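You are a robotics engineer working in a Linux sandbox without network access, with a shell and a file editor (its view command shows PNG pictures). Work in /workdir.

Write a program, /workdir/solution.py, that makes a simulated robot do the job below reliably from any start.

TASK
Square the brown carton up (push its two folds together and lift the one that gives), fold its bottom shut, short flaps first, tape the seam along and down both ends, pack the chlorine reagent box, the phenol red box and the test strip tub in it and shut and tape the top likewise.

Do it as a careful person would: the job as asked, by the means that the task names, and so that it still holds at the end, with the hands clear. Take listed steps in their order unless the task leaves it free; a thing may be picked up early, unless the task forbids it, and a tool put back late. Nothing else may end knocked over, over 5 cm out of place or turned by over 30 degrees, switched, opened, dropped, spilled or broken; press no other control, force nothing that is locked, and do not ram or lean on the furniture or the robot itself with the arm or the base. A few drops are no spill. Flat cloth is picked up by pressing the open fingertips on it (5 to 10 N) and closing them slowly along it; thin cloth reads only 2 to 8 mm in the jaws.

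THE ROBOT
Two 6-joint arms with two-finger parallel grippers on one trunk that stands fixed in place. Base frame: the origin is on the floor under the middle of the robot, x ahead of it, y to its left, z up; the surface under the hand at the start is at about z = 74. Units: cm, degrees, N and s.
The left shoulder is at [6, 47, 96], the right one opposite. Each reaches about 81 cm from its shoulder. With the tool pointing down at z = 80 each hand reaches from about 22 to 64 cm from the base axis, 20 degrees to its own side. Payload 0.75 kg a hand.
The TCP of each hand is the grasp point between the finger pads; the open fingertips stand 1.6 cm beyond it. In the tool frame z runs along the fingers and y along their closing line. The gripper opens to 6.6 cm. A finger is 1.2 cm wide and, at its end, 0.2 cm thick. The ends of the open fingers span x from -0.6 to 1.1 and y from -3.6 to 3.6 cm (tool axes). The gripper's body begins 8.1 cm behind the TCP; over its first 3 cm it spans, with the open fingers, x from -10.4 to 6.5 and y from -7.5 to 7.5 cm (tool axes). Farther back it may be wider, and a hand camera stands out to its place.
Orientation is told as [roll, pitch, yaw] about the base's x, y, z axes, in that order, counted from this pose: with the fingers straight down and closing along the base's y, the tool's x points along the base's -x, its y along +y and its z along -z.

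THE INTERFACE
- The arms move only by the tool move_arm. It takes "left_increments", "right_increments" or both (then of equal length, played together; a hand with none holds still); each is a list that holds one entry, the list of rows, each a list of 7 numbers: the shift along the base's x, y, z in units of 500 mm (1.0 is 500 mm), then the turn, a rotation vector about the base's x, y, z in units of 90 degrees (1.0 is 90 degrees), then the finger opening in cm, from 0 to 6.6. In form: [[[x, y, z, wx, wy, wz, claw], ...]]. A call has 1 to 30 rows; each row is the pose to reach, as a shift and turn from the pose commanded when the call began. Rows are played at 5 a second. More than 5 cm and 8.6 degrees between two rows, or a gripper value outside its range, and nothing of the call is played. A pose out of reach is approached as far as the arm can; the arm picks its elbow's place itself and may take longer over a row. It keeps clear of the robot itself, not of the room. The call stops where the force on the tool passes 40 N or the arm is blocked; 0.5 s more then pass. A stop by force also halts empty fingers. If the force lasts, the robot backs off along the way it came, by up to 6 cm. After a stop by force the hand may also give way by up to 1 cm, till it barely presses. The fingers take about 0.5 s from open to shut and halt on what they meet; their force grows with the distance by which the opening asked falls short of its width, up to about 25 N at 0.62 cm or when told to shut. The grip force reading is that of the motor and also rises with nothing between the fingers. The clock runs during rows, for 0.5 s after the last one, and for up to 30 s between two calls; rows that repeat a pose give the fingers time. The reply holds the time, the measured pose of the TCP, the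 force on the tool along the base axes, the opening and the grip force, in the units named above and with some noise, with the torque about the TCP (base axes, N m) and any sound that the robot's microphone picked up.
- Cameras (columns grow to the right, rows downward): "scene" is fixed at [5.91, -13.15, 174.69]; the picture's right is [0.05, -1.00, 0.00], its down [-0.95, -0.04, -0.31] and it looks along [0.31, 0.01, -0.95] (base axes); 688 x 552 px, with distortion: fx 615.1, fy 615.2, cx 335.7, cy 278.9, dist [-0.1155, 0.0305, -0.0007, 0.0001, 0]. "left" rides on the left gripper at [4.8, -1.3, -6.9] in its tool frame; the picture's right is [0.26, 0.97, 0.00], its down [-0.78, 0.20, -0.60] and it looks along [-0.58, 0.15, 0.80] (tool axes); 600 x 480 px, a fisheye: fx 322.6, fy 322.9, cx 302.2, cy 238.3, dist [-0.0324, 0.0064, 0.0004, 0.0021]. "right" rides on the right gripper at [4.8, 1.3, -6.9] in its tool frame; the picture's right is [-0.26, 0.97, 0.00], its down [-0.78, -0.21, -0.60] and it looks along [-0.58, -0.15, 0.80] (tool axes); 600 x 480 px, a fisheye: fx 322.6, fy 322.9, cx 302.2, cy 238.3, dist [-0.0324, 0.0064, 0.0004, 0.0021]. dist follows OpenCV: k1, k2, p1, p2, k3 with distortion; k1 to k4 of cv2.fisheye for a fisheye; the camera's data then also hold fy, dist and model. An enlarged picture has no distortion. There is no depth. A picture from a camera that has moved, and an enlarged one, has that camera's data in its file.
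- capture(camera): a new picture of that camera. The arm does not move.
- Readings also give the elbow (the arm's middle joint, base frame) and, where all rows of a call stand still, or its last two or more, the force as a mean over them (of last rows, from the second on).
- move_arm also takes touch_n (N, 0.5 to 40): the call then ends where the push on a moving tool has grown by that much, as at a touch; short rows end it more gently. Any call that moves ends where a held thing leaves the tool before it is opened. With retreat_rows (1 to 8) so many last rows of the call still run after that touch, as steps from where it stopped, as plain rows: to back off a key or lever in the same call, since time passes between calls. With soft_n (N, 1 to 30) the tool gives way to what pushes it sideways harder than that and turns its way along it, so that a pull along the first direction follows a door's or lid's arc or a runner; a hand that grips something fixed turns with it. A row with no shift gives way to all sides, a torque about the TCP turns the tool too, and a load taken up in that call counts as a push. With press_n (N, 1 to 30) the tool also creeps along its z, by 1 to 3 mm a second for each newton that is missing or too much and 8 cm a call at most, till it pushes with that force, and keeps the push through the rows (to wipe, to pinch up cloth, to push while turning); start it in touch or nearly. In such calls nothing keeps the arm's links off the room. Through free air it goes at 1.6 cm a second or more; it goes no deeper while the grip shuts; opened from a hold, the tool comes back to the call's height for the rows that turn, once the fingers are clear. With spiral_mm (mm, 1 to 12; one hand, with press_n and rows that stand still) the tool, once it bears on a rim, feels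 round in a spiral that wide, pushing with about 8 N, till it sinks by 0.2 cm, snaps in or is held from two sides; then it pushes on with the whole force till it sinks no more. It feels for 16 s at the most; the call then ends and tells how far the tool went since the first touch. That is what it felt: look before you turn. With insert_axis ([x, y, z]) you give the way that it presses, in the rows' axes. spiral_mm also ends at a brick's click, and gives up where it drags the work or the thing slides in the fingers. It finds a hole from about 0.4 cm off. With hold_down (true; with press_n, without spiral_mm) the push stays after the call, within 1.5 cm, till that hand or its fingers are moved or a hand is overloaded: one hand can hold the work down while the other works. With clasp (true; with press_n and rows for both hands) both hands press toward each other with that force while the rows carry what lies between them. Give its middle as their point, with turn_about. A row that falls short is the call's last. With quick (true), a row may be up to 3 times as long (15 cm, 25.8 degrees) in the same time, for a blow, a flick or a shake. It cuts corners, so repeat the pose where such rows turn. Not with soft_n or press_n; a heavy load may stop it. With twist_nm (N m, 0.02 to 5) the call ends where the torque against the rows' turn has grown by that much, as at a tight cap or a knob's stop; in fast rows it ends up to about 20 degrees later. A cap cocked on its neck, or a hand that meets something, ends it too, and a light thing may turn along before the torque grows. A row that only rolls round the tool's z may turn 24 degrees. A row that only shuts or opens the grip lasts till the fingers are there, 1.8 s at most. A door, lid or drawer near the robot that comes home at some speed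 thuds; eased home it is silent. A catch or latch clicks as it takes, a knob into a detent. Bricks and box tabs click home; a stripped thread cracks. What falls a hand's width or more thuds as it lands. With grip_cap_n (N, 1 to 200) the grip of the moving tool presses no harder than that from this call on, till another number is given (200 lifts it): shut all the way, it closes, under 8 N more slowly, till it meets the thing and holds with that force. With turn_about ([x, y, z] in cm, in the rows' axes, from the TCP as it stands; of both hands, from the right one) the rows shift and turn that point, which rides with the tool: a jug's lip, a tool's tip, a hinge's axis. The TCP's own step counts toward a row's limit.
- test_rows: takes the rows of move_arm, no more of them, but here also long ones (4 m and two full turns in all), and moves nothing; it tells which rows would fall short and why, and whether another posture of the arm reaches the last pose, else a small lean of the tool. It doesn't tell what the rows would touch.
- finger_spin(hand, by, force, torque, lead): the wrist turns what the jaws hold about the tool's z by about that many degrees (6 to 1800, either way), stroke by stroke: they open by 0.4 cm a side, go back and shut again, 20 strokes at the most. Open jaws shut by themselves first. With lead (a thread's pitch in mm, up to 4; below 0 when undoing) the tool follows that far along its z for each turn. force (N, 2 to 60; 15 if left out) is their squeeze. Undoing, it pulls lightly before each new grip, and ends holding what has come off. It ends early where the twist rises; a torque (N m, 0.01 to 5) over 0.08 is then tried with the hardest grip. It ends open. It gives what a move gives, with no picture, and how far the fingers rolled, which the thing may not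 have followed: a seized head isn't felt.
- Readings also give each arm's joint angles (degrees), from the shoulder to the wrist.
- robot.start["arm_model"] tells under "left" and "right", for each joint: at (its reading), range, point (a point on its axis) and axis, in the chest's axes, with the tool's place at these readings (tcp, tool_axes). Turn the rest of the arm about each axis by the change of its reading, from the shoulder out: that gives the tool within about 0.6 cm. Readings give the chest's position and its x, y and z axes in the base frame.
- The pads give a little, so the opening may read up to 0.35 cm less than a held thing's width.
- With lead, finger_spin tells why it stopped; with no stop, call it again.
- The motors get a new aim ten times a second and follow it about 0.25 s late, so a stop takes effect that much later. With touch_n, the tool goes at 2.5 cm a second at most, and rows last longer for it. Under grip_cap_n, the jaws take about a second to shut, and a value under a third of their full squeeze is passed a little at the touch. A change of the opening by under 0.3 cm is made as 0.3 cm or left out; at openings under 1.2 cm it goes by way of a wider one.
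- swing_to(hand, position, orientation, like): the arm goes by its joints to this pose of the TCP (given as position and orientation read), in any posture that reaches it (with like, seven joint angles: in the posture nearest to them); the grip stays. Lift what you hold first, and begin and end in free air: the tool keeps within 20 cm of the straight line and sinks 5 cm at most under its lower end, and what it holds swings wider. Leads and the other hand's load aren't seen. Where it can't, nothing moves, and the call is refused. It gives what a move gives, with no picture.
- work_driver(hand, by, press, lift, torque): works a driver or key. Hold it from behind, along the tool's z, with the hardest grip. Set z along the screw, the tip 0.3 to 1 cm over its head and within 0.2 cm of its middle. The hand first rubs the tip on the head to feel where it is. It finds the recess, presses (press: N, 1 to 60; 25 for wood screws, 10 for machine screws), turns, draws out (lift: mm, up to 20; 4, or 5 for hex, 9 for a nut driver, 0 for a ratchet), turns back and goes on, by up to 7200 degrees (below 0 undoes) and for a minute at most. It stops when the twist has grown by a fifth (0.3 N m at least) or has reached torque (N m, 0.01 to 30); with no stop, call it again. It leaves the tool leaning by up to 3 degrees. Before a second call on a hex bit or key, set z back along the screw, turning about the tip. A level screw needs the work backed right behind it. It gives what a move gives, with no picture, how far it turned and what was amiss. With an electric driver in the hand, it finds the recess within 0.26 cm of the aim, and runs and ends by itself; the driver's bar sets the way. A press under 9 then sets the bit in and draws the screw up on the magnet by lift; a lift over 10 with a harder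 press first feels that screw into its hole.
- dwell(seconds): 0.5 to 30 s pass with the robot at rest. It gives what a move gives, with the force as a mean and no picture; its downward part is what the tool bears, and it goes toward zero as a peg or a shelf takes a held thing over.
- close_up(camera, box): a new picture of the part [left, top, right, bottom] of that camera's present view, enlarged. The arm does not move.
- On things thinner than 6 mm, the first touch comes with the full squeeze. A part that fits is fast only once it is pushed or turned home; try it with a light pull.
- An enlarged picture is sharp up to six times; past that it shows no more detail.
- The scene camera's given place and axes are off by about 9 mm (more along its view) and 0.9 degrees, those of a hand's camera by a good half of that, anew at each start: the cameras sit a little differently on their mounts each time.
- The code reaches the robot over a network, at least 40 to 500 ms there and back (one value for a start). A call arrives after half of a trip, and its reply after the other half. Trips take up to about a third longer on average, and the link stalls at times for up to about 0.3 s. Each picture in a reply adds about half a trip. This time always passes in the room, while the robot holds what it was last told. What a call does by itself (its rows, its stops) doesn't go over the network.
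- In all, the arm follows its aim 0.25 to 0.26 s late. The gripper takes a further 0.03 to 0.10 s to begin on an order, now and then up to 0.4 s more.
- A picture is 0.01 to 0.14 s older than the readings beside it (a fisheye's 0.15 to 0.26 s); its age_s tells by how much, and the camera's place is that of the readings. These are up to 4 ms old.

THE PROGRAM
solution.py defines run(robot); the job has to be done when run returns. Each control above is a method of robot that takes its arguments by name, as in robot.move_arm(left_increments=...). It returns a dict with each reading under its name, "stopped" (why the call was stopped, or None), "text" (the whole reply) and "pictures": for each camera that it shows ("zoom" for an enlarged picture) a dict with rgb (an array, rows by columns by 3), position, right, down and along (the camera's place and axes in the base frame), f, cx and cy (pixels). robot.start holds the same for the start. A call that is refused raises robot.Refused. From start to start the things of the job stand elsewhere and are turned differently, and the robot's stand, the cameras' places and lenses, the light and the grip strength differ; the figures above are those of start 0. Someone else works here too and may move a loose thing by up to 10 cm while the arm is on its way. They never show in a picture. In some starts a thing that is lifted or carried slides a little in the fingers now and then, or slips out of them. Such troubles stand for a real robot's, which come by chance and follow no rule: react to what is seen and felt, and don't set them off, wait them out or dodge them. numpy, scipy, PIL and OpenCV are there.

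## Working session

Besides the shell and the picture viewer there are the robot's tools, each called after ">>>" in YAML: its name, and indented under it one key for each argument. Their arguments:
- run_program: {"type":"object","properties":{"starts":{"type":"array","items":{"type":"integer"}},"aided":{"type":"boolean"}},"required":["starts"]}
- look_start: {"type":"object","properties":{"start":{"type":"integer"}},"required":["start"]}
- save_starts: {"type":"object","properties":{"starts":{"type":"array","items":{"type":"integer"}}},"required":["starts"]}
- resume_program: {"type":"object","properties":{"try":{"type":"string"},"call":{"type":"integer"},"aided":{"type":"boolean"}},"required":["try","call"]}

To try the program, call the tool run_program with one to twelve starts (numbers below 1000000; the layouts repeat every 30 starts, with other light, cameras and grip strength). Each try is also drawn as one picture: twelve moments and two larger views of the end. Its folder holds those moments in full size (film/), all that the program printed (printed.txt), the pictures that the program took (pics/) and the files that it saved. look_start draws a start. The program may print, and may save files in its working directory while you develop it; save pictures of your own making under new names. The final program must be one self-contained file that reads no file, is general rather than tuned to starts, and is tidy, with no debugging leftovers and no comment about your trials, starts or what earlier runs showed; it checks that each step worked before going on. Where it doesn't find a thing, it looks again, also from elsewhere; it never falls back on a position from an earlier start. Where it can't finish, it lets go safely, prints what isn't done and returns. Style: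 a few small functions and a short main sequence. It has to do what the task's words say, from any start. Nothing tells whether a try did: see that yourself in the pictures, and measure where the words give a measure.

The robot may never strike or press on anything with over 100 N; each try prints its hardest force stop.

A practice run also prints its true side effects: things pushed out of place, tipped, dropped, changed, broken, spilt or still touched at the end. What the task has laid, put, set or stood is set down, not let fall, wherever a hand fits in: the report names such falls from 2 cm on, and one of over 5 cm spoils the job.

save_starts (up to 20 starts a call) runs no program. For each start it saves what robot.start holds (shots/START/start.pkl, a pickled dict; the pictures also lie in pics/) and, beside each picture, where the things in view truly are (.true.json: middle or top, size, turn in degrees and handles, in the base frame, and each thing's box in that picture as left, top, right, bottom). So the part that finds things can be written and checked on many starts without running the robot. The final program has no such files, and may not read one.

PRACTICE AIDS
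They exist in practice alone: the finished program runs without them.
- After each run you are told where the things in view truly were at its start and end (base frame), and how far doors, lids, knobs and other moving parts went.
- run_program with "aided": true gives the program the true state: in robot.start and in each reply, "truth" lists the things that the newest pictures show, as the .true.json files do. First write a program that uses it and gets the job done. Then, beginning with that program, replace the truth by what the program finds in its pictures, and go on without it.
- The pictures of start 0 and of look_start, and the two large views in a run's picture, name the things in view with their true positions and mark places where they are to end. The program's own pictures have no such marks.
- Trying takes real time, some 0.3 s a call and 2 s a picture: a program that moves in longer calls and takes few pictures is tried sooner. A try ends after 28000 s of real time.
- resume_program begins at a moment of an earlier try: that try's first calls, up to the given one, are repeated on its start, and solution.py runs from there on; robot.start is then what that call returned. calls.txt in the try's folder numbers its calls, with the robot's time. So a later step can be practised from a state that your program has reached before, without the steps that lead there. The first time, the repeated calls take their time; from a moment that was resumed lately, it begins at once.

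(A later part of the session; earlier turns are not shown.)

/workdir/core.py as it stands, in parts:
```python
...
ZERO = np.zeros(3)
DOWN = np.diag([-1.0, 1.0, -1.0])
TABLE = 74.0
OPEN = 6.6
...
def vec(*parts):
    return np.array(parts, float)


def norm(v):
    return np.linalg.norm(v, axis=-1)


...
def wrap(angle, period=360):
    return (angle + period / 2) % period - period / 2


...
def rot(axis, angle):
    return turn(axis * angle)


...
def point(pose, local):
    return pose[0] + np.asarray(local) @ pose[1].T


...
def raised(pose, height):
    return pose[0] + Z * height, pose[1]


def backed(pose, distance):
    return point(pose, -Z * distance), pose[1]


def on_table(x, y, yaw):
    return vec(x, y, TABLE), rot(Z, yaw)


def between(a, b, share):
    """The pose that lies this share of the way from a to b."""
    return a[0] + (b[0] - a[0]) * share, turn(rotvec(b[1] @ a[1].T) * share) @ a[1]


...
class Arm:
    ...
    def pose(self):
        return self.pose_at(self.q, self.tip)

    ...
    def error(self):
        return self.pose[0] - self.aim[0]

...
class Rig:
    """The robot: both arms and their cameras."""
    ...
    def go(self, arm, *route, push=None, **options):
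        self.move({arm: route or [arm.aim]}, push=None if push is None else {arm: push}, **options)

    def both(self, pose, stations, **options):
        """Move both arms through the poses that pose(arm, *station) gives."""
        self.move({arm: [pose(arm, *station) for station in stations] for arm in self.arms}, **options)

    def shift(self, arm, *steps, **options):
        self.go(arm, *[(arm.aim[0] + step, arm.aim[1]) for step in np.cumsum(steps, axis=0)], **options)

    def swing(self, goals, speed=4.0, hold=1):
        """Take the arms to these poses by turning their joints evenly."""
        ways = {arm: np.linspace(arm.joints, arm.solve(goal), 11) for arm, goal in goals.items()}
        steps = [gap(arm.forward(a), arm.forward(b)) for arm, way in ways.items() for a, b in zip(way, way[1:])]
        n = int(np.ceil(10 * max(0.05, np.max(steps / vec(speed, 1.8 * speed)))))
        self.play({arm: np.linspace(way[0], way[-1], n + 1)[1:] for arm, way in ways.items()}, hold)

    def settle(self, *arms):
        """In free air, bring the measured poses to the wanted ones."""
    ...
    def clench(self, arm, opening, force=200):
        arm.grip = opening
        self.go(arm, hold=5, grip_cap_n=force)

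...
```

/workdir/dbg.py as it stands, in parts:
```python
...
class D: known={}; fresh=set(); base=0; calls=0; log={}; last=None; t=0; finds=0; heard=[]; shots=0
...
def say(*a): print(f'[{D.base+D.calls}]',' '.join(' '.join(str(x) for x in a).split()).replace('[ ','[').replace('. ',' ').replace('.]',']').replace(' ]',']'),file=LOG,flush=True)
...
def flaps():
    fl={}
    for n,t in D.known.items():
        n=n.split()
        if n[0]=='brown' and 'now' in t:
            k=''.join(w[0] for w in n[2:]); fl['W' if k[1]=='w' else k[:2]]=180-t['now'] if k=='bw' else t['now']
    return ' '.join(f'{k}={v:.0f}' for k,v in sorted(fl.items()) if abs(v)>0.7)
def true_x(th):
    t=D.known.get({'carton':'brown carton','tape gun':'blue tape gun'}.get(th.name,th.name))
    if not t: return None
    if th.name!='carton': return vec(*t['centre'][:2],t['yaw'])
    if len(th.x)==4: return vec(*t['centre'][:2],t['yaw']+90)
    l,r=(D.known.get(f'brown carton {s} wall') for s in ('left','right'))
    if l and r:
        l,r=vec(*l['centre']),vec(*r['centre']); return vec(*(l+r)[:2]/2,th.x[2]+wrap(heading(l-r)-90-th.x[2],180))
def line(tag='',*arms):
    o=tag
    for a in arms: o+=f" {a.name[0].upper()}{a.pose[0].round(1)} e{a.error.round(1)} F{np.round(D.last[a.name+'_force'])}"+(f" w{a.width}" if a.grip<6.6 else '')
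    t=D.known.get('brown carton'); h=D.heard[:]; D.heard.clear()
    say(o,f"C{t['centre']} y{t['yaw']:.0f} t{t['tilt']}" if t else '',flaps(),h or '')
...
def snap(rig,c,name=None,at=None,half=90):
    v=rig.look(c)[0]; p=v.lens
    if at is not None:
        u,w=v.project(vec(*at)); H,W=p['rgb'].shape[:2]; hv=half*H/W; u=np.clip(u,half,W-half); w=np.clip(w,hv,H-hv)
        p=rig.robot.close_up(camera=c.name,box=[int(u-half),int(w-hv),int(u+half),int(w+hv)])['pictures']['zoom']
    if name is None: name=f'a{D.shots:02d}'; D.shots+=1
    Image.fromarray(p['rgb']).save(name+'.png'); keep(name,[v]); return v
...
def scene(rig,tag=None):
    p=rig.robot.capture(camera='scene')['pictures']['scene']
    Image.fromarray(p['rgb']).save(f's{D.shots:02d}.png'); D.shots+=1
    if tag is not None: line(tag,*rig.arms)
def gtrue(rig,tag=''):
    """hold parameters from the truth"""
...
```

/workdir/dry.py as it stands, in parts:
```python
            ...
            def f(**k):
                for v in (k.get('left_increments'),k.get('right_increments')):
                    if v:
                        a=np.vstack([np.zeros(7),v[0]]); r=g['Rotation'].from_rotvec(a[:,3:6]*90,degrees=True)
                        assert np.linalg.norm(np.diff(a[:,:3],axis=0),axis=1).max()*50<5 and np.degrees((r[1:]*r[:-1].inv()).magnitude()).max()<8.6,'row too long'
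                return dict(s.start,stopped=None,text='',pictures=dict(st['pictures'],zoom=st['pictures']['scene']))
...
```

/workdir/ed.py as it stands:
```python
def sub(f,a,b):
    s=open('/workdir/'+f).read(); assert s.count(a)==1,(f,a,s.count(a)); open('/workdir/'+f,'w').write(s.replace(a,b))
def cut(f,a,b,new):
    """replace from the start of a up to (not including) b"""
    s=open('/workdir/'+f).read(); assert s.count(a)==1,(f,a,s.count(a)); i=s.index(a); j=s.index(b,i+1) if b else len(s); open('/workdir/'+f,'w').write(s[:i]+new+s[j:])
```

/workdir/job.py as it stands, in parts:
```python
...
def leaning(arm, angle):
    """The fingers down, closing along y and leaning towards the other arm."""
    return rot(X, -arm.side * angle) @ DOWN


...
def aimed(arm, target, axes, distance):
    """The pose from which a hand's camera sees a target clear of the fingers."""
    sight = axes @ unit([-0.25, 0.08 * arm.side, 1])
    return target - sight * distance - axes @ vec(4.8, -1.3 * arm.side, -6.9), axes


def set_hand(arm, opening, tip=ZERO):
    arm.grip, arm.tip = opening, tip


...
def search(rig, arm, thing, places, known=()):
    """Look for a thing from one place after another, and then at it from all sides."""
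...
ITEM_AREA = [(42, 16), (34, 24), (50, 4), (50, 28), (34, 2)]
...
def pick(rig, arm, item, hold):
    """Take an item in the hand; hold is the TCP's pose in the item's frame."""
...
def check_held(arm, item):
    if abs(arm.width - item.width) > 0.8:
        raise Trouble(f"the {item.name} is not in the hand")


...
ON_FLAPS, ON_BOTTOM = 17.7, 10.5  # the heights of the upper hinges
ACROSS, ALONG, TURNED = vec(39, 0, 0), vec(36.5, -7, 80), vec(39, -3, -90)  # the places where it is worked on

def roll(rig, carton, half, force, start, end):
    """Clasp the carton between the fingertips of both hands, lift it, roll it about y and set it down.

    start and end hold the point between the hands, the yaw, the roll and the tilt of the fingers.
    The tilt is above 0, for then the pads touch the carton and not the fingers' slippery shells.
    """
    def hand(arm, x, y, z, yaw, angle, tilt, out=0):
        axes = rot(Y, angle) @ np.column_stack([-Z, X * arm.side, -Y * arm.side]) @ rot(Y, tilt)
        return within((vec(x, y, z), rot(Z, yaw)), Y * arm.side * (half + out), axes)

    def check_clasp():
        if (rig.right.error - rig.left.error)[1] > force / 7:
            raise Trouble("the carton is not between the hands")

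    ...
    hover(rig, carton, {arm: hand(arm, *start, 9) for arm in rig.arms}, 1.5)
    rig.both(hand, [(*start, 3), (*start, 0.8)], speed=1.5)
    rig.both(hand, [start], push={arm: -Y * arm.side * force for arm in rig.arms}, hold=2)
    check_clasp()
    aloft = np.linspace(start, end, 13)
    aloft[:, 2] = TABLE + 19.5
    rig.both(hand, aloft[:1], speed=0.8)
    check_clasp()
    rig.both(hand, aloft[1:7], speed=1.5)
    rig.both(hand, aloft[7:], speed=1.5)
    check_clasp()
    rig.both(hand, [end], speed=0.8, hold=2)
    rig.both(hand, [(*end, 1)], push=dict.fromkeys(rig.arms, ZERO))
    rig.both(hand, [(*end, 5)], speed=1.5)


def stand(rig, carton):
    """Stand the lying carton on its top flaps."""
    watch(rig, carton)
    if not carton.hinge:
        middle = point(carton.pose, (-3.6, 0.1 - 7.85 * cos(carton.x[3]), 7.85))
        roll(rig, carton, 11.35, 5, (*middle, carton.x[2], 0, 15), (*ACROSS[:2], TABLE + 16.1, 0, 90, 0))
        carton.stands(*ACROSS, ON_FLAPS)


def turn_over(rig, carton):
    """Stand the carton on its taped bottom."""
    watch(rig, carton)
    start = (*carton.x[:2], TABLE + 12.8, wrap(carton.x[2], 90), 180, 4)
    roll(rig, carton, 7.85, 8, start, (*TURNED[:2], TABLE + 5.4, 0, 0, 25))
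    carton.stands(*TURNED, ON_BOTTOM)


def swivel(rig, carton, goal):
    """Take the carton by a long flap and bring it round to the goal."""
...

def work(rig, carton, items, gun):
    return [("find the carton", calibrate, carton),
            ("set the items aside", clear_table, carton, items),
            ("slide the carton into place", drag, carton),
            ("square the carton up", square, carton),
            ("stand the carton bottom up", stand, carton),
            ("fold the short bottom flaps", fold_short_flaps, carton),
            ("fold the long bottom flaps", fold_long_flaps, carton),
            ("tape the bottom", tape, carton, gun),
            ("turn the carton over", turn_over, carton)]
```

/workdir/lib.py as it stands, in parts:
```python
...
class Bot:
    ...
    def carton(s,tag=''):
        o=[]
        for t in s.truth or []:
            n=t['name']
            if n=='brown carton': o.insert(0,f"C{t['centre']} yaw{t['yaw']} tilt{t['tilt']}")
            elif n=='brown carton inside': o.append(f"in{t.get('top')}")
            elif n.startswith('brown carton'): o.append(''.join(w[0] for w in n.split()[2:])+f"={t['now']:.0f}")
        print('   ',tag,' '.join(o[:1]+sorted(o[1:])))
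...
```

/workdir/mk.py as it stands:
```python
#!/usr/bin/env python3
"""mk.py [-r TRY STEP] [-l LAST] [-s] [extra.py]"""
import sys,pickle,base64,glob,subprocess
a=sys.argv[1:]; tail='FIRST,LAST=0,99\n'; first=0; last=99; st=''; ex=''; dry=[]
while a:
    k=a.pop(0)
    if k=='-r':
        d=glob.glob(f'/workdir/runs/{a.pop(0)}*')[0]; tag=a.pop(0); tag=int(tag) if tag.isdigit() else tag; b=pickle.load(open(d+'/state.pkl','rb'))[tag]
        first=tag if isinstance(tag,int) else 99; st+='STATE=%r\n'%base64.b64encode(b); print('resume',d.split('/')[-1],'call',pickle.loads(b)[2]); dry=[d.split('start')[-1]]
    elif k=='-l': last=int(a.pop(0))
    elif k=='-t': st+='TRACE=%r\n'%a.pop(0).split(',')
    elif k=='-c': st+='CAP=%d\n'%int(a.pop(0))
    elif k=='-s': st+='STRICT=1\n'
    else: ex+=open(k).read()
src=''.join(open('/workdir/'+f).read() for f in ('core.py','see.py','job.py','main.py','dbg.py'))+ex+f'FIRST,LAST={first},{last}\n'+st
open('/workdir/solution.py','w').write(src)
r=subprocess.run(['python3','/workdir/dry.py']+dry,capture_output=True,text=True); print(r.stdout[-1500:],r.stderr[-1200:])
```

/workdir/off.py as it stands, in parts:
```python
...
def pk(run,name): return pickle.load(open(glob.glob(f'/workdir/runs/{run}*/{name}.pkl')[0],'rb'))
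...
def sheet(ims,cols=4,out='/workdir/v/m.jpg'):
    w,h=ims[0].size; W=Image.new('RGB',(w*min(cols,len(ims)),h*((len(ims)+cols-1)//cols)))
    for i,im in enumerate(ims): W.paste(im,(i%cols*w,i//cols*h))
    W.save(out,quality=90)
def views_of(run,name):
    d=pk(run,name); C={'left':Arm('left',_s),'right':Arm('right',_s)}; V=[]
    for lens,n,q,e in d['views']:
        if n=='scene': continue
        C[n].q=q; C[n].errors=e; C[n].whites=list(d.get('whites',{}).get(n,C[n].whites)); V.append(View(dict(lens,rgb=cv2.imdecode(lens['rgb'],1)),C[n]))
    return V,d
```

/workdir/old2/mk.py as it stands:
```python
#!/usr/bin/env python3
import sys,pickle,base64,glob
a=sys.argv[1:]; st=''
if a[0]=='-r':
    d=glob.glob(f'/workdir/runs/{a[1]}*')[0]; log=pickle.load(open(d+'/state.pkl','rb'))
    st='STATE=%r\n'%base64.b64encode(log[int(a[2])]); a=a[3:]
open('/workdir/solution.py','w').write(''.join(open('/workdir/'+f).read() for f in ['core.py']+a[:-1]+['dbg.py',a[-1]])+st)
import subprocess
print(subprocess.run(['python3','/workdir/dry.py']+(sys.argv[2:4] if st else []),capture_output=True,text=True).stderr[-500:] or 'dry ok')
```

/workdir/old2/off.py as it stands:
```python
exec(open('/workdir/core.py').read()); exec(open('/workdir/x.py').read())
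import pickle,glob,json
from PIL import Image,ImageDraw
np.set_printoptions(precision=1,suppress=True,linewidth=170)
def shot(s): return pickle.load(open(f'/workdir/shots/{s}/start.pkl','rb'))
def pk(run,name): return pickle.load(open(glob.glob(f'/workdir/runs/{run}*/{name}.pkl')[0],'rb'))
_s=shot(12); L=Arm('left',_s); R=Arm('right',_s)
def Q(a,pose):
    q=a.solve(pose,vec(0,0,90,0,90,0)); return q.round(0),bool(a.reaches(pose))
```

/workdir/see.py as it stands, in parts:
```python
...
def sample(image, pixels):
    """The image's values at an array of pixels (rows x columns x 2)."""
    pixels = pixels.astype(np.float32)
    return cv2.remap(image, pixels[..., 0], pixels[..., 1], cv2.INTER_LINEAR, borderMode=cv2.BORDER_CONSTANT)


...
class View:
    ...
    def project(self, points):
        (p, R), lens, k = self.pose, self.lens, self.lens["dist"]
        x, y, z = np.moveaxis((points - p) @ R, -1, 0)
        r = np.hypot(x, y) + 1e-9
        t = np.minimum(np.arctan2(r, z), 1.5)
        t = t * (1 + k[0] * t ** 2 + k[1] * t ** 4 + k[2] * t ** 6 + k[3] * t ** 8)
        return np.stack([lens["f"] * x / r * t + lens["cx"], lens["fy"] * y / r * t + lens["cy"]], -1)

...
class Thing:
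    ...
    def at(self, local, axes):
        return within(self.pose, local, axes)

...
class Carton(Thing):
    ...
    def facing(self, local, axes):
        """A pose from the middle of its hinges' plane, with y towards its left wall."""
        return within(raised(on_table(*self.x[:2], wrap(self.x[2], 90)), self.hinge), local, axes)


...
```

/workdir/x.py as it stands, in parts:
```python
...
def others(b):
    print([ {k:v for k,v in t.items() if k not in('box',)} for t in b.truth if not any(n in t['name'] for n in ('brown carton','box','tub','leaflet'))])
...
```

View /workdir/v/m.jpg

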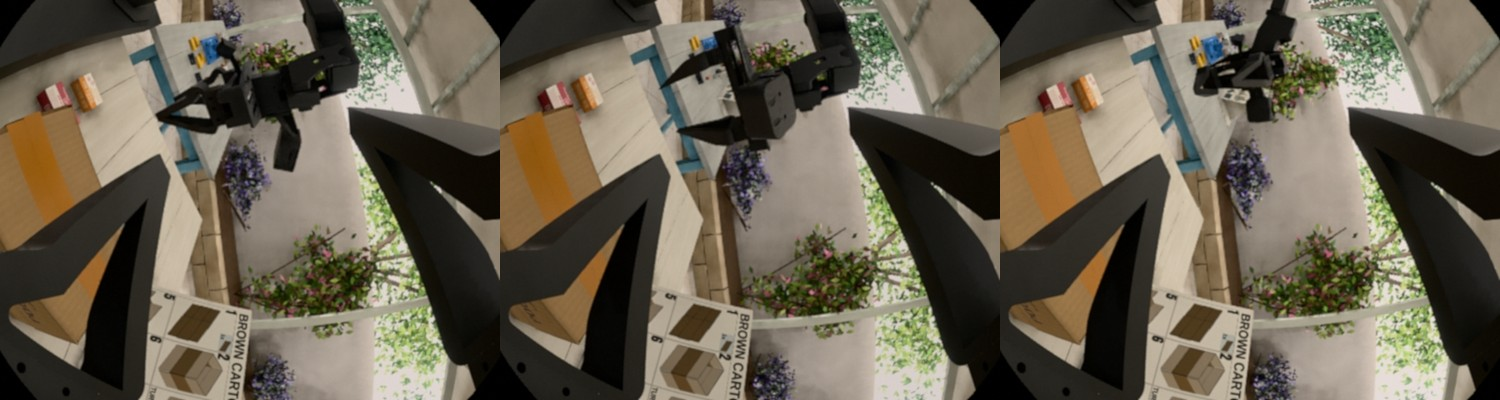

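```bash
cd /workdir; cat > an32.py <<'E'
from off import *
ims=[]
for k,(plane) in enumerate(('xz','yz')):
    V,d=views_of('092',f'a0{k}'); v=V[0]; pose=pk('092',f'h{k}')
    S=22; u=np.arange(-13,13,1/S); w=np.arange(-24,3,1/S)
    U,W=np.meshgrid(u,w); P=np.stack([U,0*U,W] if plane=='xz' else [0*U,U,W],-1)
    px=v.project(point(pose,P)); im=sample(v.lens['rgb'],px); im=(255*(im/255.)**0.6).astype(np.uint8)
    im=Image.fromarray(im); D=ImageDraw.Draw(im)
    for a in range(-12,13,2): D.line([((a+13)*S,0),((a+13)*S,27*S)],fill=(255,0,0) if a==0 else (0,200,255)); D.text(((a+13)*S+2,2),str(a),fill=(255,255,0))
    for b in range(-22,3,2): D.line([(0,(b+24)*S),(26*S,(b+24)*S)],fill=(255,0,0) if b==0 else (0,200,255)); D.text((2,(b+24)*S),str(b),fill=(255,255,0))
    ims.append(im); print(((v.pose[0]-pose[0])@pose[1]).round(1))
sheet(ims,2)
E
python3 an32.py
```

```text
[  6.8 -30.3 -14.3]
[-30.3  -6.9 -14.1]
```

View /workdir/v/m.jpg

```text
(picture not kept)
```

```bash
cd /workdir; grep -l 'lb=1[2-7]' runs/*/log.txt | tail -8; for f in $(grep -l 'lb=1[2-7]' runs/*/log.txt | tail -4); do echo "## $f"; grep -n 'lb=' $f | sed 's/.*\(\[[0-9]*\] [a-z_]*\).* \(W=.*\)/\1 \2/' | awk '{k=$0; sub(/^[^ ]* /,"",k); if(k!=p)print; p=k}' | cut -c1-110 | head -14; done; grep -h 'find carton.*lb=' runs/0[67]*/log.txt | sed 's/.*W=/W=/' | sort | uniq -c | sort -rn | head -20
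```

```text
runs/076_start12/log.txt
## runs/076_start12/log.txt
[228] find W=87 bb=-1 lb=1 rb=1
[233] roll W=87 bb=-1 lb=1 rb=1
[239] roll W=82 bb=-1 lb=1 rb=1
[240] roll W=86 bb=-1 bt=2 lb=1 rb=1
[241] roll W=86 bb=-1 bt=1 lb=1 rb=1
[246] find W=86 bb=-1 bt=1 lb=1 rb=1
[250] fold_s W=86 bb=-1 bt=1 lb=1 rb=1
[254] fold_s W=87 bb=-1 bt=-1 fb=-2 ft=5 lb=145 rb=144
[256] fold_s W=87 bb=-1 bt=1 fb=-2 ft=2 lb=96 rb=97
[260] find W=87 bb=-1 bt=1 fb=-2 ft=2 lb=96 rb=97
[268] swivel W=87 bb=-1 bt=1 fb=-2 ft=2 lb=96 rb=97
[273] swivel W=87 bb=-1 bt=1 ft=1 lb=89 rb=91
[274] swivel W=87 bb=-1 bt=1 fb=-1 ft=1 lb=88 rb=87
[275] swivel W=87 bb=-1 bt=1 fb=-1 ft=1 lb=87 rb=87
     12 W=10 lb=1 rb=1
      9 W=8 bb=-1 lb=1 rb=1
      8 W=10 lb=1
      6 W=87 bb=-1 lb=1 rb=1
      4 W=8 lb=1 rb=1
      4 W=4 bb=-1 lb=1 rb=1
      4 W=24 lb=1
      2 W=9 lb=1 rb=1
      2 W=87 bb=-1 bt=1 fb=-2 ft=2 lb=96 rb=97
      2 W=86 fb=1 lb=1
      2 W=84 fb=1 lb=1
      2 W=80 fb=1 lb=1
      2 W=73 lb=1
      2 W=66 lb=1
      2 W=64 lb=1
      2 W=54 lb=1
      2 W=40 lb=1
      2 W=39 lb=1
      2 W=22 lb=1
      2 W=21 lb=1 rb=1
```

```bash
cd /workdir; python3 - <<'E'
from ed import *
sub('job.py',"    The tilt is above 0, for then the pads touch the carton and not the fingers' slippery shells.\n","    The tilt is small, for else the fingers' slippery shells touch the carton and not their pads.\n")
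sub('job.py','(*middle, carton.x[2], 0, 15)','(*middle, carton.x[2], 0, 8)')
sub('job.py','''TABLE + 12.8, wrap(carton.x[2], 90), 180, 4)''','''TABLE + 11.4, wrap(carton.x[2], 90), 180, -5)''')
sub('job.py','TABLE + 5.4, 0, 0, 25))','TABLE + 6.7, 0, 0, 8))')
sub('job.py','''    rig.both(hand, aloft[1:7], speed=1.5)
    rig.both(hand, aloft[7:], speed=1.5)
''','''    rig.both(hand, aloft[1:], speed=1.5)
''')
sub('job.py','vec(39, -3, -90)','vec(37, -2, -90)')
sub('job.py','''def work(rig''','''# ---------------------------------------------------------------- packing

FLOOR = 0.75  # of the carton, over the table
SLANT = rot(Y, -26) @ DOWN  # at this lean the gripper fits between the long flaps


def pack(rig, carton, item, stations):
    """Lower an item into the carton at the first of these places along it, and move it on to the others.

    The gripper is nearly as long as the carton, so the item in the hand shoves the others towards the ends.
    """
    def inside(along, height, across=2.7):
        return carton.facing((along, -across, FLOOR + height - carton.hinge), rot(Z, -90) @ SLANT)

    arm, low = rig.left, max(item.height + 0.3, 3.7)
    swivel(rig, carton, TURNED)
    search(rig, arm, item, [item.x[:2], *ITEM_AREA], [carton])
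    item.x[2] *= not item.round
    grip = vec(max(0, item.length / 2 - 3.2), 0, item.height)
    holds = [(rot(Z, flip) @ grip, rot(Z, flip) @ SLANT) for flip in (0, 180)]
    hold = min(holds, key=lambda hold: abs(backed(item.at(*hold), 10)[0][0] - 41))
    pick(rig, arm, item, hold)
    rig.shift(arm, Z * 20)
    rig.swing({arm: inside(0, 22.5, 3.3)}, speed=3, hold=1)
    check_held(arm, item)
    rig.settle(arm)
    rig.go(arm, inside(0, 9.5, 3.3), inside(stations[0], 8.3), speed=1.5, hold=1)
    rig.settle(arm)
    rig.go(arm, *[inside(along, low) for along in stations], speed=0.8, hold=2)
    check_held(arm, item)
    rig.clench(arm, item.width + 1)
    rig.go(arm, inside(stations[-1], 7), inside(0, 9.5, 3.3), inside(0, 21, 3.3), speed=2, hold=1)


def work(rig''')
sub('job.py','''turn_over, carton)]''','''turn_over, carton),
            ("pack the phenol red box", pack, carton, items[1], [-3]),
            ("pack the chlorine reagent box", pack, carton, items[0], [3, -3, 3]),
            ("pack the test strip tub", pack, carton, items[2], [-2.5, -1.7]),
            ("fold the short top flaps", fold_short_flaps, carton),
            ("fold the long top flaps", fold_long_flaps, carton),
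            ("tape the top", tape, carton, gun)]''')
E
cat > x1.py <<'E'
_pl=Rig.play
def pl(rig,tracks,*a,**k):
    _pl(rig,tracks,*a,**k); st=traceback.extract_stack()
    fs=[f for f in st if f.name in ('tape_end','tape_seam')]
    if fs and not any(f.name in('settle','search','pick','bear') for f in st) and 'blue tape gun' in D.known and rig.right in tracks:
        c=D.things[0]; F=c.facing(ZERO,np.eye(3)); o=f'{(fs[-1].line or "")[4:30]}|'; arm=rig.right
        o+=f" {((arm.pose[0]-F[0])@F[1]).round(1)} e{(arm.error@F[1]).round(1)}"
        gtrue(rig,o+f" T{D.last['right_ft_torque'][1]} F{norm(vec(*D.last['right_force'])):.0f} C{(true_x(c)-c.x[:3]+(-0.7,-0.1,0)).round(1)}")
    fs=[f for f in st if f.name=='pack']
    if fs and not any(f.name in('settle','search','pick','swivel') for f in st) and 'brown carton' in D.known:
        c=D.things[0]; F=c.facing(ZERO,np.eye(3)); arm=rig.left; t=true_x(c); T=on_table(*t[:2],wrap(t[2],90))
        o=f'{(fs[-1].line or "")[4:26]}| {((arm.pose[0]-F[0])@F[1]+Z*c.hinge).round(1)} e{(arm.error@F[1]).round(1)} F{np.round(D.last["left_force"])} w{arm.width} C{(t-c.x[:3]).round(1)}'
        for it in D.things[1:4]:
            k=D.known[it.name]; p=(vec(*k['centre'])-T[0])@T[1]
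            if norm(p[:2])<13: o+=f" {it.name[:2]}{p.round(1)}y{wrap(k['yaw']-t[2],180):.0f}t{k['tilt']}"
        say(o,flaps().replace('bb=90','').replace('fb=90','').replace('lb=90','').replace('rb=90',''),D.heard[:] or ''); D.heard.clear()
        if 'speed=0.8' in fs[-1].line: scene(rig)
        if '21' in fs[-1].line: snap(rig,arm)
Rig.play=pl
E
python3 mk.py -r 087 8 -l 11 -s -c 160 x1.py
```

```text
resume 087_start12 call 362
12
 dry
 ['[425] == 12 fold the short top flaps t=0']
 [365] CLEAR left ['swing', 'pl', 'play'] [40.6 11.9 86.8] 77.2 34.8 51.0
 [365] CLEAR right ['swing', 'pl', 'play'] [33 -24.3 86.8] 77.2 22.6 38.8
 
```

>>> resume_program:
  try: "087_start12"
  call: 362
  aided: true

```text
start 12: the program ran to its end; ended at 951 s after 110 calls; force stops 0; side effects: none; picture: runs/093_start12/film.png
truly, at the start (base frame, cm): brown carton middle [36.0, -4.1, 74.2], turned -78.0 degrees; chlorine reagent box middle [42.6, 20.5, 75.7], turned -34.0 degrees; brown carton inside top [31.6, -5.0, 81.8], turned -78.0 degrees; phenol red box middle [31.6, 26.9, 75.5], turned 141.0 degrees; test strip tub middle [55.7, 16.3, 76.2], turned -112.0 degrees; brown carton left bottom flap middle [26.9, -2.5, 74.8], turned to 0.0 degrees (shut 90.0, open 0.0); brown carton left top flap middle [43.5, 1.1, 74.8], turned to 0.0 degrees (shut 90.0, open 0.0); brown carton front bottom flap middle [27.3, -6.0, 74.2], turned to 0.0 degrees (shut 90.0, open 0.0); brown carton left wall middle [35.2, -0.7, 74.8], turned to 2.0 degrees (shut 90.0, open 0.0); brown carton back bottom flap middle [30.5, -20.6, 75.1], turned to 0.0 degrees (shut 90.0, open 0.0); brown carton back wall middle [39.2, -18.7, 75.1], turned to 178.0 degrees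 (shut 90.0, open 0.0); brown carton front top flap middle [44.7, -2.2, 74.2], turned to 0.0 degrees (shut 90.0, open 0.0); brown carton back top flap middle [47.9, -16.8, 75.1], turned to 0.0 degrees (shut 90.0, open 0.0)
truly, at the end (base frame, cm): brown carton middle [38.4, -9.8, 79.2], turned -177.0 degrees; chlorine reagent box middle [39.3, -3.0, 76.3], turned 88.0 degrees; brown carton inside top [38.0, -2.1, 74.8], turned -177.0 degrees; phenol red box middle [30.7, -4.2, 76.3], turned -87.0 degrees; test strip tub middle [34.9, -4.8, 79.1], turned 166.0 degrees; brown carton front top flap middle [38.4, -9.9, 88.1], turned to -0.7 degrees (shut 90.0, open 0.0); brown carton back top flap middle [37.9, 5.5, 88.2], turned to 1.3 degrees (shut 90.0, open 0.0); brown carton left top flap middle [49.3, -1.6, 87.8], turned to 0.3 degrees (shut 90.0, open 0.0); brown carton right top flap middle [27.0, -2.7, 87.8], turned to -0.0 degrees (shut 90.0, open 0.0); brown carton back wall middle [37.9, 5.6, 79.3], turned to 89.2 degrees (shut 90.0, open 0.0); brown carton left wall middle [49.3, -1.6, 79.3], turned to 90.8 degrees (shut 90.0, open 0.0); brown carton right wall middle [27.0, -2.6, 79.3], turned to 90.8 degrees (shut 90.0, open 0.0); brown carton front bottom flap middle [38.2, -6.0, 74.2], turned to 90.2 degrees (shut 90.0, open 0.0); brown carton left bottom flap middle [45.5, -1.7, 74.6], turned to 89.9 degrees (shut 90.0, open 0.0); brown carton right bottom flap middle [30.8, -2.5, 74.6], turned to 89.9 degrees (shut 90.0, open 0.0); brown carton back bottom flap middle [38.1, 1.8, 74.2], turned to 89.8 degrees (shut 90.0, open 0.0)
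truly, parts that move: brown carton left bottom flap turns from 90 (shut) to 0 (open) degrees: 0 at the start, 0 to 90 on the way, 89.9 at the end; brown carton left top flap turns from 90 (shut) to 0 (open) degrees: 0 at the start, 0 to 0.3 on the way, 0.3 at the end; brown carton front bottom flap turns from 90 (shut) to 0 (open) degrees: 0 at the start, 0 to 90.3 on the way, 90.2 at the end; brown carton left wall turns from 90 (shut) to 0 (open) degrees: 2 at the start, 2 to 90.8 on the way, 90.8 at the end; brown carton back bottom flap turns from 90 (shut) to 0 (open) degrees: 0 at the start, 0 to 89.8 on the way, 89.8 at the end; brown carton back wall turns from 90 (shut) to 0 (open) degrees: 178 at the start, 89.2 to 178 on the way, 89.2 at the end; brown carton front top flap turns from 90 (shut) to 0 (open) degrees: 0 at the start, -0.7 to 0 on the way, -0.7 at the end; brown carton back top flap turns from 90 (shut) to 0 (open) degrees: 0 at the start, 0 to 1.7 on the way, 1.3 at the end
```

```bash
cd /workdir; cut -c1-230 runs/093*/log.txt; ./ms 093 '[as]0*' 3 - 420
```

```text
[362] == 8 turn the carton over t=735
[366] find carton lr [36.5 -5.5 79.4 88 88 91.6 91.5] err [-0.9 -0.1 -0.5] s0.92 moved 0.8 W=91 bb=90 bt=2 fb=90 lb=90 rb=90
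[380] == 9 pack the phenol red box t=775
[384] find carton lr [36 -1.8 -91.2 1.7 2.1 1.3 4] err [-0.7 -0 -1.2] s0.96 moved 1.0 W=91 bb=90 bt=1 fb=90 lb=90 rb=90
[386] find phenol l [27.1 26.2 180.1] err [-0.7 0.1 0.1] s0.95 moved 0.2
[394] find phenol llll [27.1 26.1 180.1] err [-0.7 -0 0.1] s0.93 moved 0.1
[396] find phenol l [27.3 25.9 180] err [-0.5 -0.2 0] s0.92 moved 0.2
[401] shift(arm, Z * 20)| [-9.8 27.6 23.1] e[0 -0 0.1] F[1 -1 -5] w4.29 C[0.7 0 1.2] W=91 bt=1
[402] swing({arm: inside(0, | [-0.1 -3.4 23.1] e[-0.1 -0.1 -0.2] F[-9 11 -3] w4.29 C[0.7 0 1.2] ph[-0.2 -2.6 21.6]y-2t1 W=91 bt=1
[405] go(arm, inside(0, 9.5,| [-3 -2.6 9.1] e[-0 0.1 0.1] F[8 -12 -6] w4.29 C[0.7 0 1.2] ph[-3.1 -1.8 7.6]y-1t0 W=91 bt=1
[406] go(arm, *[inside(along| [-3.2 -2.6 4.3] e[-0.2 0.1 -0.1] F[-1 2 3] w4.29 C[0.7 0 1.2] ph[-3.2 -1.7 2.8]y-1t0 W=91 bt=1
[408] clench(arm, item.width| [-3.2 -2.5 4.3] e[-0.2 0.2 -0.2] F[-3 5 2] w5.4 C[0.7 0 1.2] ph[-3 -1.7 2.2]y-2t7 W=91 bt=1
[409] go(arm, inside(station| [0.2 -3 21.8] e[0.2 0.3 0.1] F[0 -1 -5] w5.4 C[0.7 0 1.2] ph[-3 -1.7 2.2]y-2t8 W=91 bt=1
[410] == 10 pack the chlorine reagent box t=835
[414] find carton lr [35.9 -1.9 -91 2.2 2.4 1.6 4.6] err [-0.8 -0.1 -1] s0.96 moved 0.0 W=91 bb=90 bt=1 fb=90 lb=90 rb=90
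[416] find chlori l [27 16.4 -0.4] err [-0.8 0.1 -0.4] s0.84 moved 0.2
[424] find chlori llll [27.1 16.2 -0.8] err [-0.7 -0.1 -0.8] s0.77 moved 0.2
[426] find chlori l [27.2 16.1 -0.4] err [-0.6 -0.2 -0.4] s0.88 moved 0.2
[433] shift(arm, Z * 20)| [-10.6 17.7 23.5] e[0 -0 0.1] F[1 -1 -6] w4.71 C[0.8 0.1 1] ph[-3 -1.7 2.2]y-2t8 W=91 bt=1
[434] swing({arm: inside(0, | [0 -3.1 23.1] e[0 0.2 -0.1] F[-8 12 -3] w4.71 C[0.8 0.1 1] ch[0 -1.3 21.4]y-1t1 ph[-3 -1.7 2.2]y-2t8 W=91 bt=1
[437] go(arm, inside(0, 9.5,| [2.9 -2.6 9] e[-0.1 0.1 -0] F[-9 10 1] w4.71 C[0.8 0.1 1] ch[2.9 -0.8 7.3]y-1t1 ph[-3 -1.7 2.2]y-2t8 W=91 bt=1
[441] go(arm, *[inside(along| [2.6 -3 4.7] e[-0.4 -0.3 0.2] F[-9 10 4] w4.71 C[2.2 -0.2 3.6] ch[1.1 -1 3]y-5t0 ph[-7.5 -1.8 2.3]y0t0 W=91 bt=1
[443] clench(arm, item.width| [2.7 -3 4.7] e[-0.3 -0.3 0.3] F[-8 9 3] w5.81 C[2.2 -0.2 3.6] ch[1.1 -1 2.3]y-5t4 ph[-7.5 -1.8 2.3]y0t0 W=91 bt=1
[444] go(arm, inside(station| [-0.1 -3.3 21.9] e[-0.1 0 0.2] F[1 -1 -5] w5.81 C[2.2 -0.2 3.6] ch[1.1 -1 2.3]y-5t4 ph[-7.5 -1.8 2.3]y0t0 W=91 bt=1
[445] == 11 pack the test strip tub t=902
[449] find carton lr [37.4 -2.1 -88.3 1.9 1.1 1.7 5.2] err [-0.8 -0 -0.9] s0.96 moved 1.5 W=91 bb=90 bt=1 fb=90 lb=90 rb=90
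[451] find test s l [55 18.8 112.8] err [-0.7 -0.2 0] s0.76 moved 2.7
[457] find test s lll [55 18.8 112.2] err [-0.7 -0.2 0] s0.86 moved 0.0
[459] find test s l [55 18.8 -3.1] err [-0.7 -0.2 0] s0.79 moved 0.1
[463] shift(arm, Z * 20)| [18.2 20.4 24.4] e[0 0 -0.1] F[2 -2 -6] w4.9 C[0.8 0 0.9] ch[1.1 -1 2.3]y-5t4 ph[-7.5 -1.8 2.3]y0t0 W=91 bt=1
[464] swing({arm: inside(0, | [-0.1 -3.3 23.1] e[-0.1 0 -0.2] F[-5 7 -1] w4.9 C[0.8 0 0.9] ch[1.1 -1 2.3]y-5t4 ph[-7.5 -1.8 2.3]y0t0 te[-0.2 -3.1 20.8]y68t0 W=91 bt=1
[467] go(arm, inside(0, 9.5,| [-2.6 -2.6 9] e[-0.1 0.1 -0] F[9 -13 -5] w4.9 C[0.8 0 0.9] ch[1.1 -1 2.3]y-5t4 ph[-7.5 -1.8 2.3]y0t0 te[-2.7 -2.4 6.8]y68t0 W=91 bt=1
[468] go(arm, *[inside(along| [-2.3 -3.4 6.4] e[-0.6 -0.7 0.9] F[-4 2 8] w4.73 C[0.8 0 0.9] ch[1.1 -1 2.3]y-5t4 ph[-7.5 -1.8 2.3]y0t0 te[-2.5 -2.8 5.9]y70t4 W=91 bt=1
[470] clench(arm, item.width| [-1.5 -2.8 5.8] e[0.2 -0.1 0.3] F[0 0 3] w5.83 C[0.8 0 0.9] ch[1.1 -1 2.3]y-5t4 ph[-7.5 -1.8 2.3]y0t0 te[-2.1 -2.7 6]y69t5 W=91 bt=1
[471] go(arm, inside(station| [0.1 -3.3 21.9] e[0.1 0 0.1] F[0 -1 -5] w5.83 C[0.8 0 0.9] ch[1.1 -1 2.3]y-5t4 ph[-7.5 -1.8 2.3]y0t0 te[-3.4 -2.6 5.1]y73t44 W=91 bt=1
[472] == 12 fold the short top flaps t=950
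6
```

View /workdir/v/m.jpg

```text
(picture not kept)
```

```bash
cd /workdir; cat > x3.py <<'E'
_go=Rig.go
def go(rig,arm,*route,**k):
    if k.get('speed')==0.8 and len(route)==3:
        P=[route[0],between(route[0],route[1],0.5),route[1],between(route[1],route[2],0.33),between(route[1],route[2],0.67),route[2]]
        for p in [raised(P[0],1.5),*P]: _go(rig,arm,p,**k)
        snap(rig,rig.right,at=point(arm.pose,(-10,0,-10)),half=70)
        raise SystemExit
    _go(rig,arm,*route,**k)
Rig.go=go
E
sed -i "s/        if 'speed=0.8' in fs\[-1\].line: scene(rig)//; s/        if '21' in fs\[-1\].line: snap(rig,arm)//" x1.py
python3 mk.py -r 093 10 -l 10 -s -c 60 x1.py x3.py
```

```text
resume 093_start12 call 410
12 dry ['[410] == 10 pack the chlorine reagent box t=0']
 
```

>>> resume_program:
  try: "093_start12"
  call: 410
  aided: true

```text
start 12: the program ran to its end; ended at 898 s after 34 calls; force stops 0; side effects: test chlorine box is still touched; test carton front top is still touched; picture: runs/094_start12/film.png
truly, at the start (base frame, cm): brown carton middle [36.0, -4.1, 74.2], turned -78.0 degrees; chlorine reagent box middle [42.6, 20.5, 75.7], turned -34.0 degrees; brown carton inside top [31.6, -5.0, 81.8], turned -78.0 degrees; phenol red box middle [31.6, 26.9, 75.5], turned 141.0 degrees; test strip tub middle [55.7, 16.3, 76.2], turned -112.0 degrees; brown carton left bottom flap middle [26.9, -2.5, 74.8], turned to 0.0 degrees (shut 90.0, open 0.0); brown carton left top flap middle [43.5, 1.1, 74.8], turned to 0.0 degrees (shut 90.0, open 0.0); brown carton front bottom flap middle [27.3, -6.0, 74.2], turned to 0.0 degrees (shut 90.0, open 0.0); brown carton left wall middle [35.2, -0.7, 74.8], turned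 to 2.0 degrees (shut 90.0, open 0.0); brown carton back bottom flap middle [30.5, -20.6, 75.1], turned to 0.0 degrees (shut 90.0, open 0.0); brown carton back wall middle [39.2, -18.7, 75.1], turned to 178.0 degrees (shut 90.0, open 0.0); brown carton front top flap middle [44.7, -2.2, 74.2], turned to 0.0 degrees (shut 90.0, open 0.0); brown carton back top flap middle [47.9, -16.8, 75.1], turned to 0.0 degrees (shut 90.0, open 0.0)
truly, at the end (base frame, cm): brown carton middle [39.2, -9.7, 79.2], turned -177.0 degrees; chlorine reagent box middle [39.5, -2.8, 77.0], turned 88.0 degrees; brown carton inside top [38.7, -2.0, 74.8], turned -177.0 degrees; phenol red box middle [30.8, -4.7, 76.3], turned -81.0 degrees; test strip tub middle [55.7, 19.0, 76.2], turned -113.0 degrees; brown carton front bottom flap middle [38.9, -5.9, 74.2], turned to 90.2 degrees (shut 90.0, open 0.0); brown carton back bottom flap middle [38.7, 1.8, 74.2], turned to 89.7 degrees (shut 90.0, open 0.0); brown carton left bottom flap middle [46.2, -1.5, 74.6], turned to 89.9 degrees (shut 90.0, open 0.0); brown carton right bottom flap middle [31.5, -2.5, 74.6], turned to 89.9 degrees (shut 90.0, open 0.0); brown carton back wall middle [38.5, 5.6, 79.3], turned to 89.2 degrees (shut 90.0, open 0.0); brown carton front top flap middle [39.2, -9.8, 88.1], turned to -0.3 degrees (shut 90.0, open 0.0); brown carton left wall middle [50.0, -1.4, 79.3], turned to 90.8 degrees (shut 90.0, open 0.0); brown carton right wall middle [27.6, -2.7, 79.3], turned to 90.8 degrees (shut 90.0, open 0.0); brown carton back top flap middle [38.5, 5.5, 88.2], turned to 1.3 degrees (shut 90.0, open 0.0); brown carton left top flap middle [50.0, -1.4, 87.8], turned to 0.3 degrees (shut 90.0, open 0.0);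 brown carton right top flap middle [27.6, -2.8, 87.8], turned to -0.0 degrees (shut 90.0, open 0.0)
truly, parts that move: brown carton left bottom flap turns from 90 (shut) to 0 (open) degrees: 0 at the start, 0 to 90 on the way, 89.9 at the end; brown carton left top flap turns from 90 (shut) to 0 (open) degrees: 0 at the start, 0 to 0.3 on the way, 0.3 at the end; brown carton front bottom flap turns from 90 (shut) to 0 (open) degrees: 0 at the start, 0 to 90.3 on the way, 90.2 at the end; brown carton left wall turns from 90 (shut) to 0 (open) degrees: 2 at the start, 2 to 90.8 on the way, 90.8 at the end; brown carton back bottom flap turns from 90 (shut) to 0 (open) degrees: 0 at the start, 0 to 89.8 on the way, 89.7 at the end; brown carton back wall turns from 90 (shut) to 0 (open) degrees: 178 at the start, 89.2 to 178 on the way, 89.2 at the end; brown carton front top flap turns from 90 (shut) to 0 (open) degrees: 0 at the start, -0.5 to 0 on the way, -0.3 at the end; brown carton back top flap turns from 90 (shut) to 0 (open) degrees: 0 at the start, 0 to 1.7 on the way, 1.3 at the end
```

```bash
cd /workdir; tail -9 runs/094*/log.txt | cut -c1-230; ./ms 094 'a0*' 1 - 600
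```

```text
[432] swing({arm: inside(0, | [-0.1 -3.3 23.2] e[-0.1 0 -0.1] F[-8 12 -2] w4.71 C[0.8 0.1 1.1] ch[-0.1 -1.3 21.5]y-2t1 ph[-3 -1.7 2.2]y-2t8 W=91 bt=1
[433] go(arm, inside(0, 9.5,| [2.9 -2.5 9] e[-0.1 0.2 -0.1] F[-9 10 1] w4.71 C[0.8 0.1 1.1] ch[2.9 -0.6 7.4]y-1t0 ph[-3 -1.7 2.2]y-2t8 W=91 bt=1
[436] go(arm, *[inside(along| [2.9 -2.7 5.9] e[-0.1 0 -0] F[1 -2 2] w4.71 C[0.8 0.1 1.1] ch[2.9 -0.7 4.3]y-1t1 ph[-3 -1.7 2.2]y-2t8 W=91 bt=1
[437] go(arm, *[inside(along| [2.9 -2.7 4.6] e[-0.1 -0 0.2] F[1 -0 4] w4.71 C[0.8 0.1 1.1] ch[2.9 -0.8 3]y-1t0 ph[-3 -1.7 2.2]y-2t8 W=91 bt=1
[438] go(arm, *[inside(along| [0.2 -2.6 4.6] e[0.2 0.1 0.2] F[9 -12 -6] w4.71 C[0.7 0.1 1.1] ch[0.1 -0.7 3]y-1t0 ph[-4.9 -1.9 2.3]y-1t0 W=91 bt=1
[439] go(arm, *[inside(along| [-2.9 -2.6 4.6] e[0.1 0.1 0.2] F[2 -3 -5] w4.71 C[0.7 0.1 1.1] ch[-2.9 -0.6 3]y-1t0 ph[-8 -2.2 2.3]y6t0 W=91 bt=1
[440] go(arm, *[inside(along| [-1.3 -2.8 4.6] e[-0.3 -0.1 0.2] F[-7 10 3] w4.71 C[0.9 -0 1.1] ch[-1.4 -0.8 3]y-2t0 ph[-8.1 -2.2 2.3]y6t0 W=91 bt=1
[441] go(arm, *[inside(along| [0.6 -3 4.7] e[-0.4 -0.3 0.2] F[-8 9 3] w4.71 C[1.2 -0.2 1.9] ch[0.2 -0.9 3.1]y-4t1 ph[-8.1 -2.1 2.3]y5t0 W=91 bt=1
[442] go(arm, *[inside(along| [2.7 -2.9 4.7] e[-0.3 -0.2 0.2] F[-3 4 3] w4.71 C[2.9 -0.2 4.4] ch[0.7 -0.8 3]y-5t1 ph[-8.1 -2.2 2.3]y6t0 W=91 bt=1
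1
```

View /workdir/v/m.jpg

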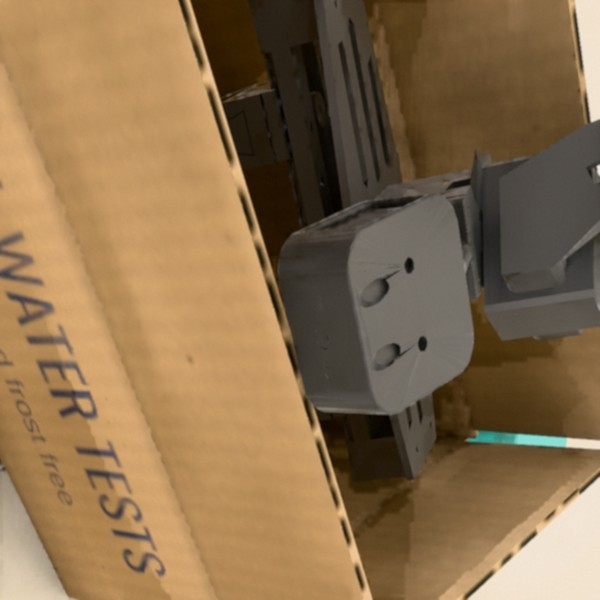

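```bash
cd /workdir; python3 - <<'E'
from ed import *
sub('job.py',"def inside(along, height, across=2.7):","def inside(along, height, across=2.5):")
sub('job.py',"    rig.go(arm, *[inside(along, low) for along in stations], speed=0.8, hold=2)\n","    rig.go(arm, *[inside(along, 5) for along in stations], inside(stations[-1], low), speed=0.8, hold=2)\n")
sub('job.py',"[-2.5, -1.7]","[-2.5, -1.9]")
sub('job.py',"inside(0, 21, 3.3), speed=2, hold=1)\n","""inside(0, 21, 3.3), speed=2, hold=1)
    set_hand(arm, OPEN)
    rig.swing({arm: aimed(arm, vec(carton.x[0] - 2, carton.x[1], TABLE + 4), rot(Y, 8) @ leaning(arm, 12), 27)}, hold=2)
    snap(rig, arm)
""")
E
python3 mk.py -r 093 9 -l 13 -s -c 160 -t fold_short_flaps,fold_long_flaps x1.py
```

```text
resume 093_start12 call 380
12 dry ['[468] == 14 tape the top t=0']
 
```

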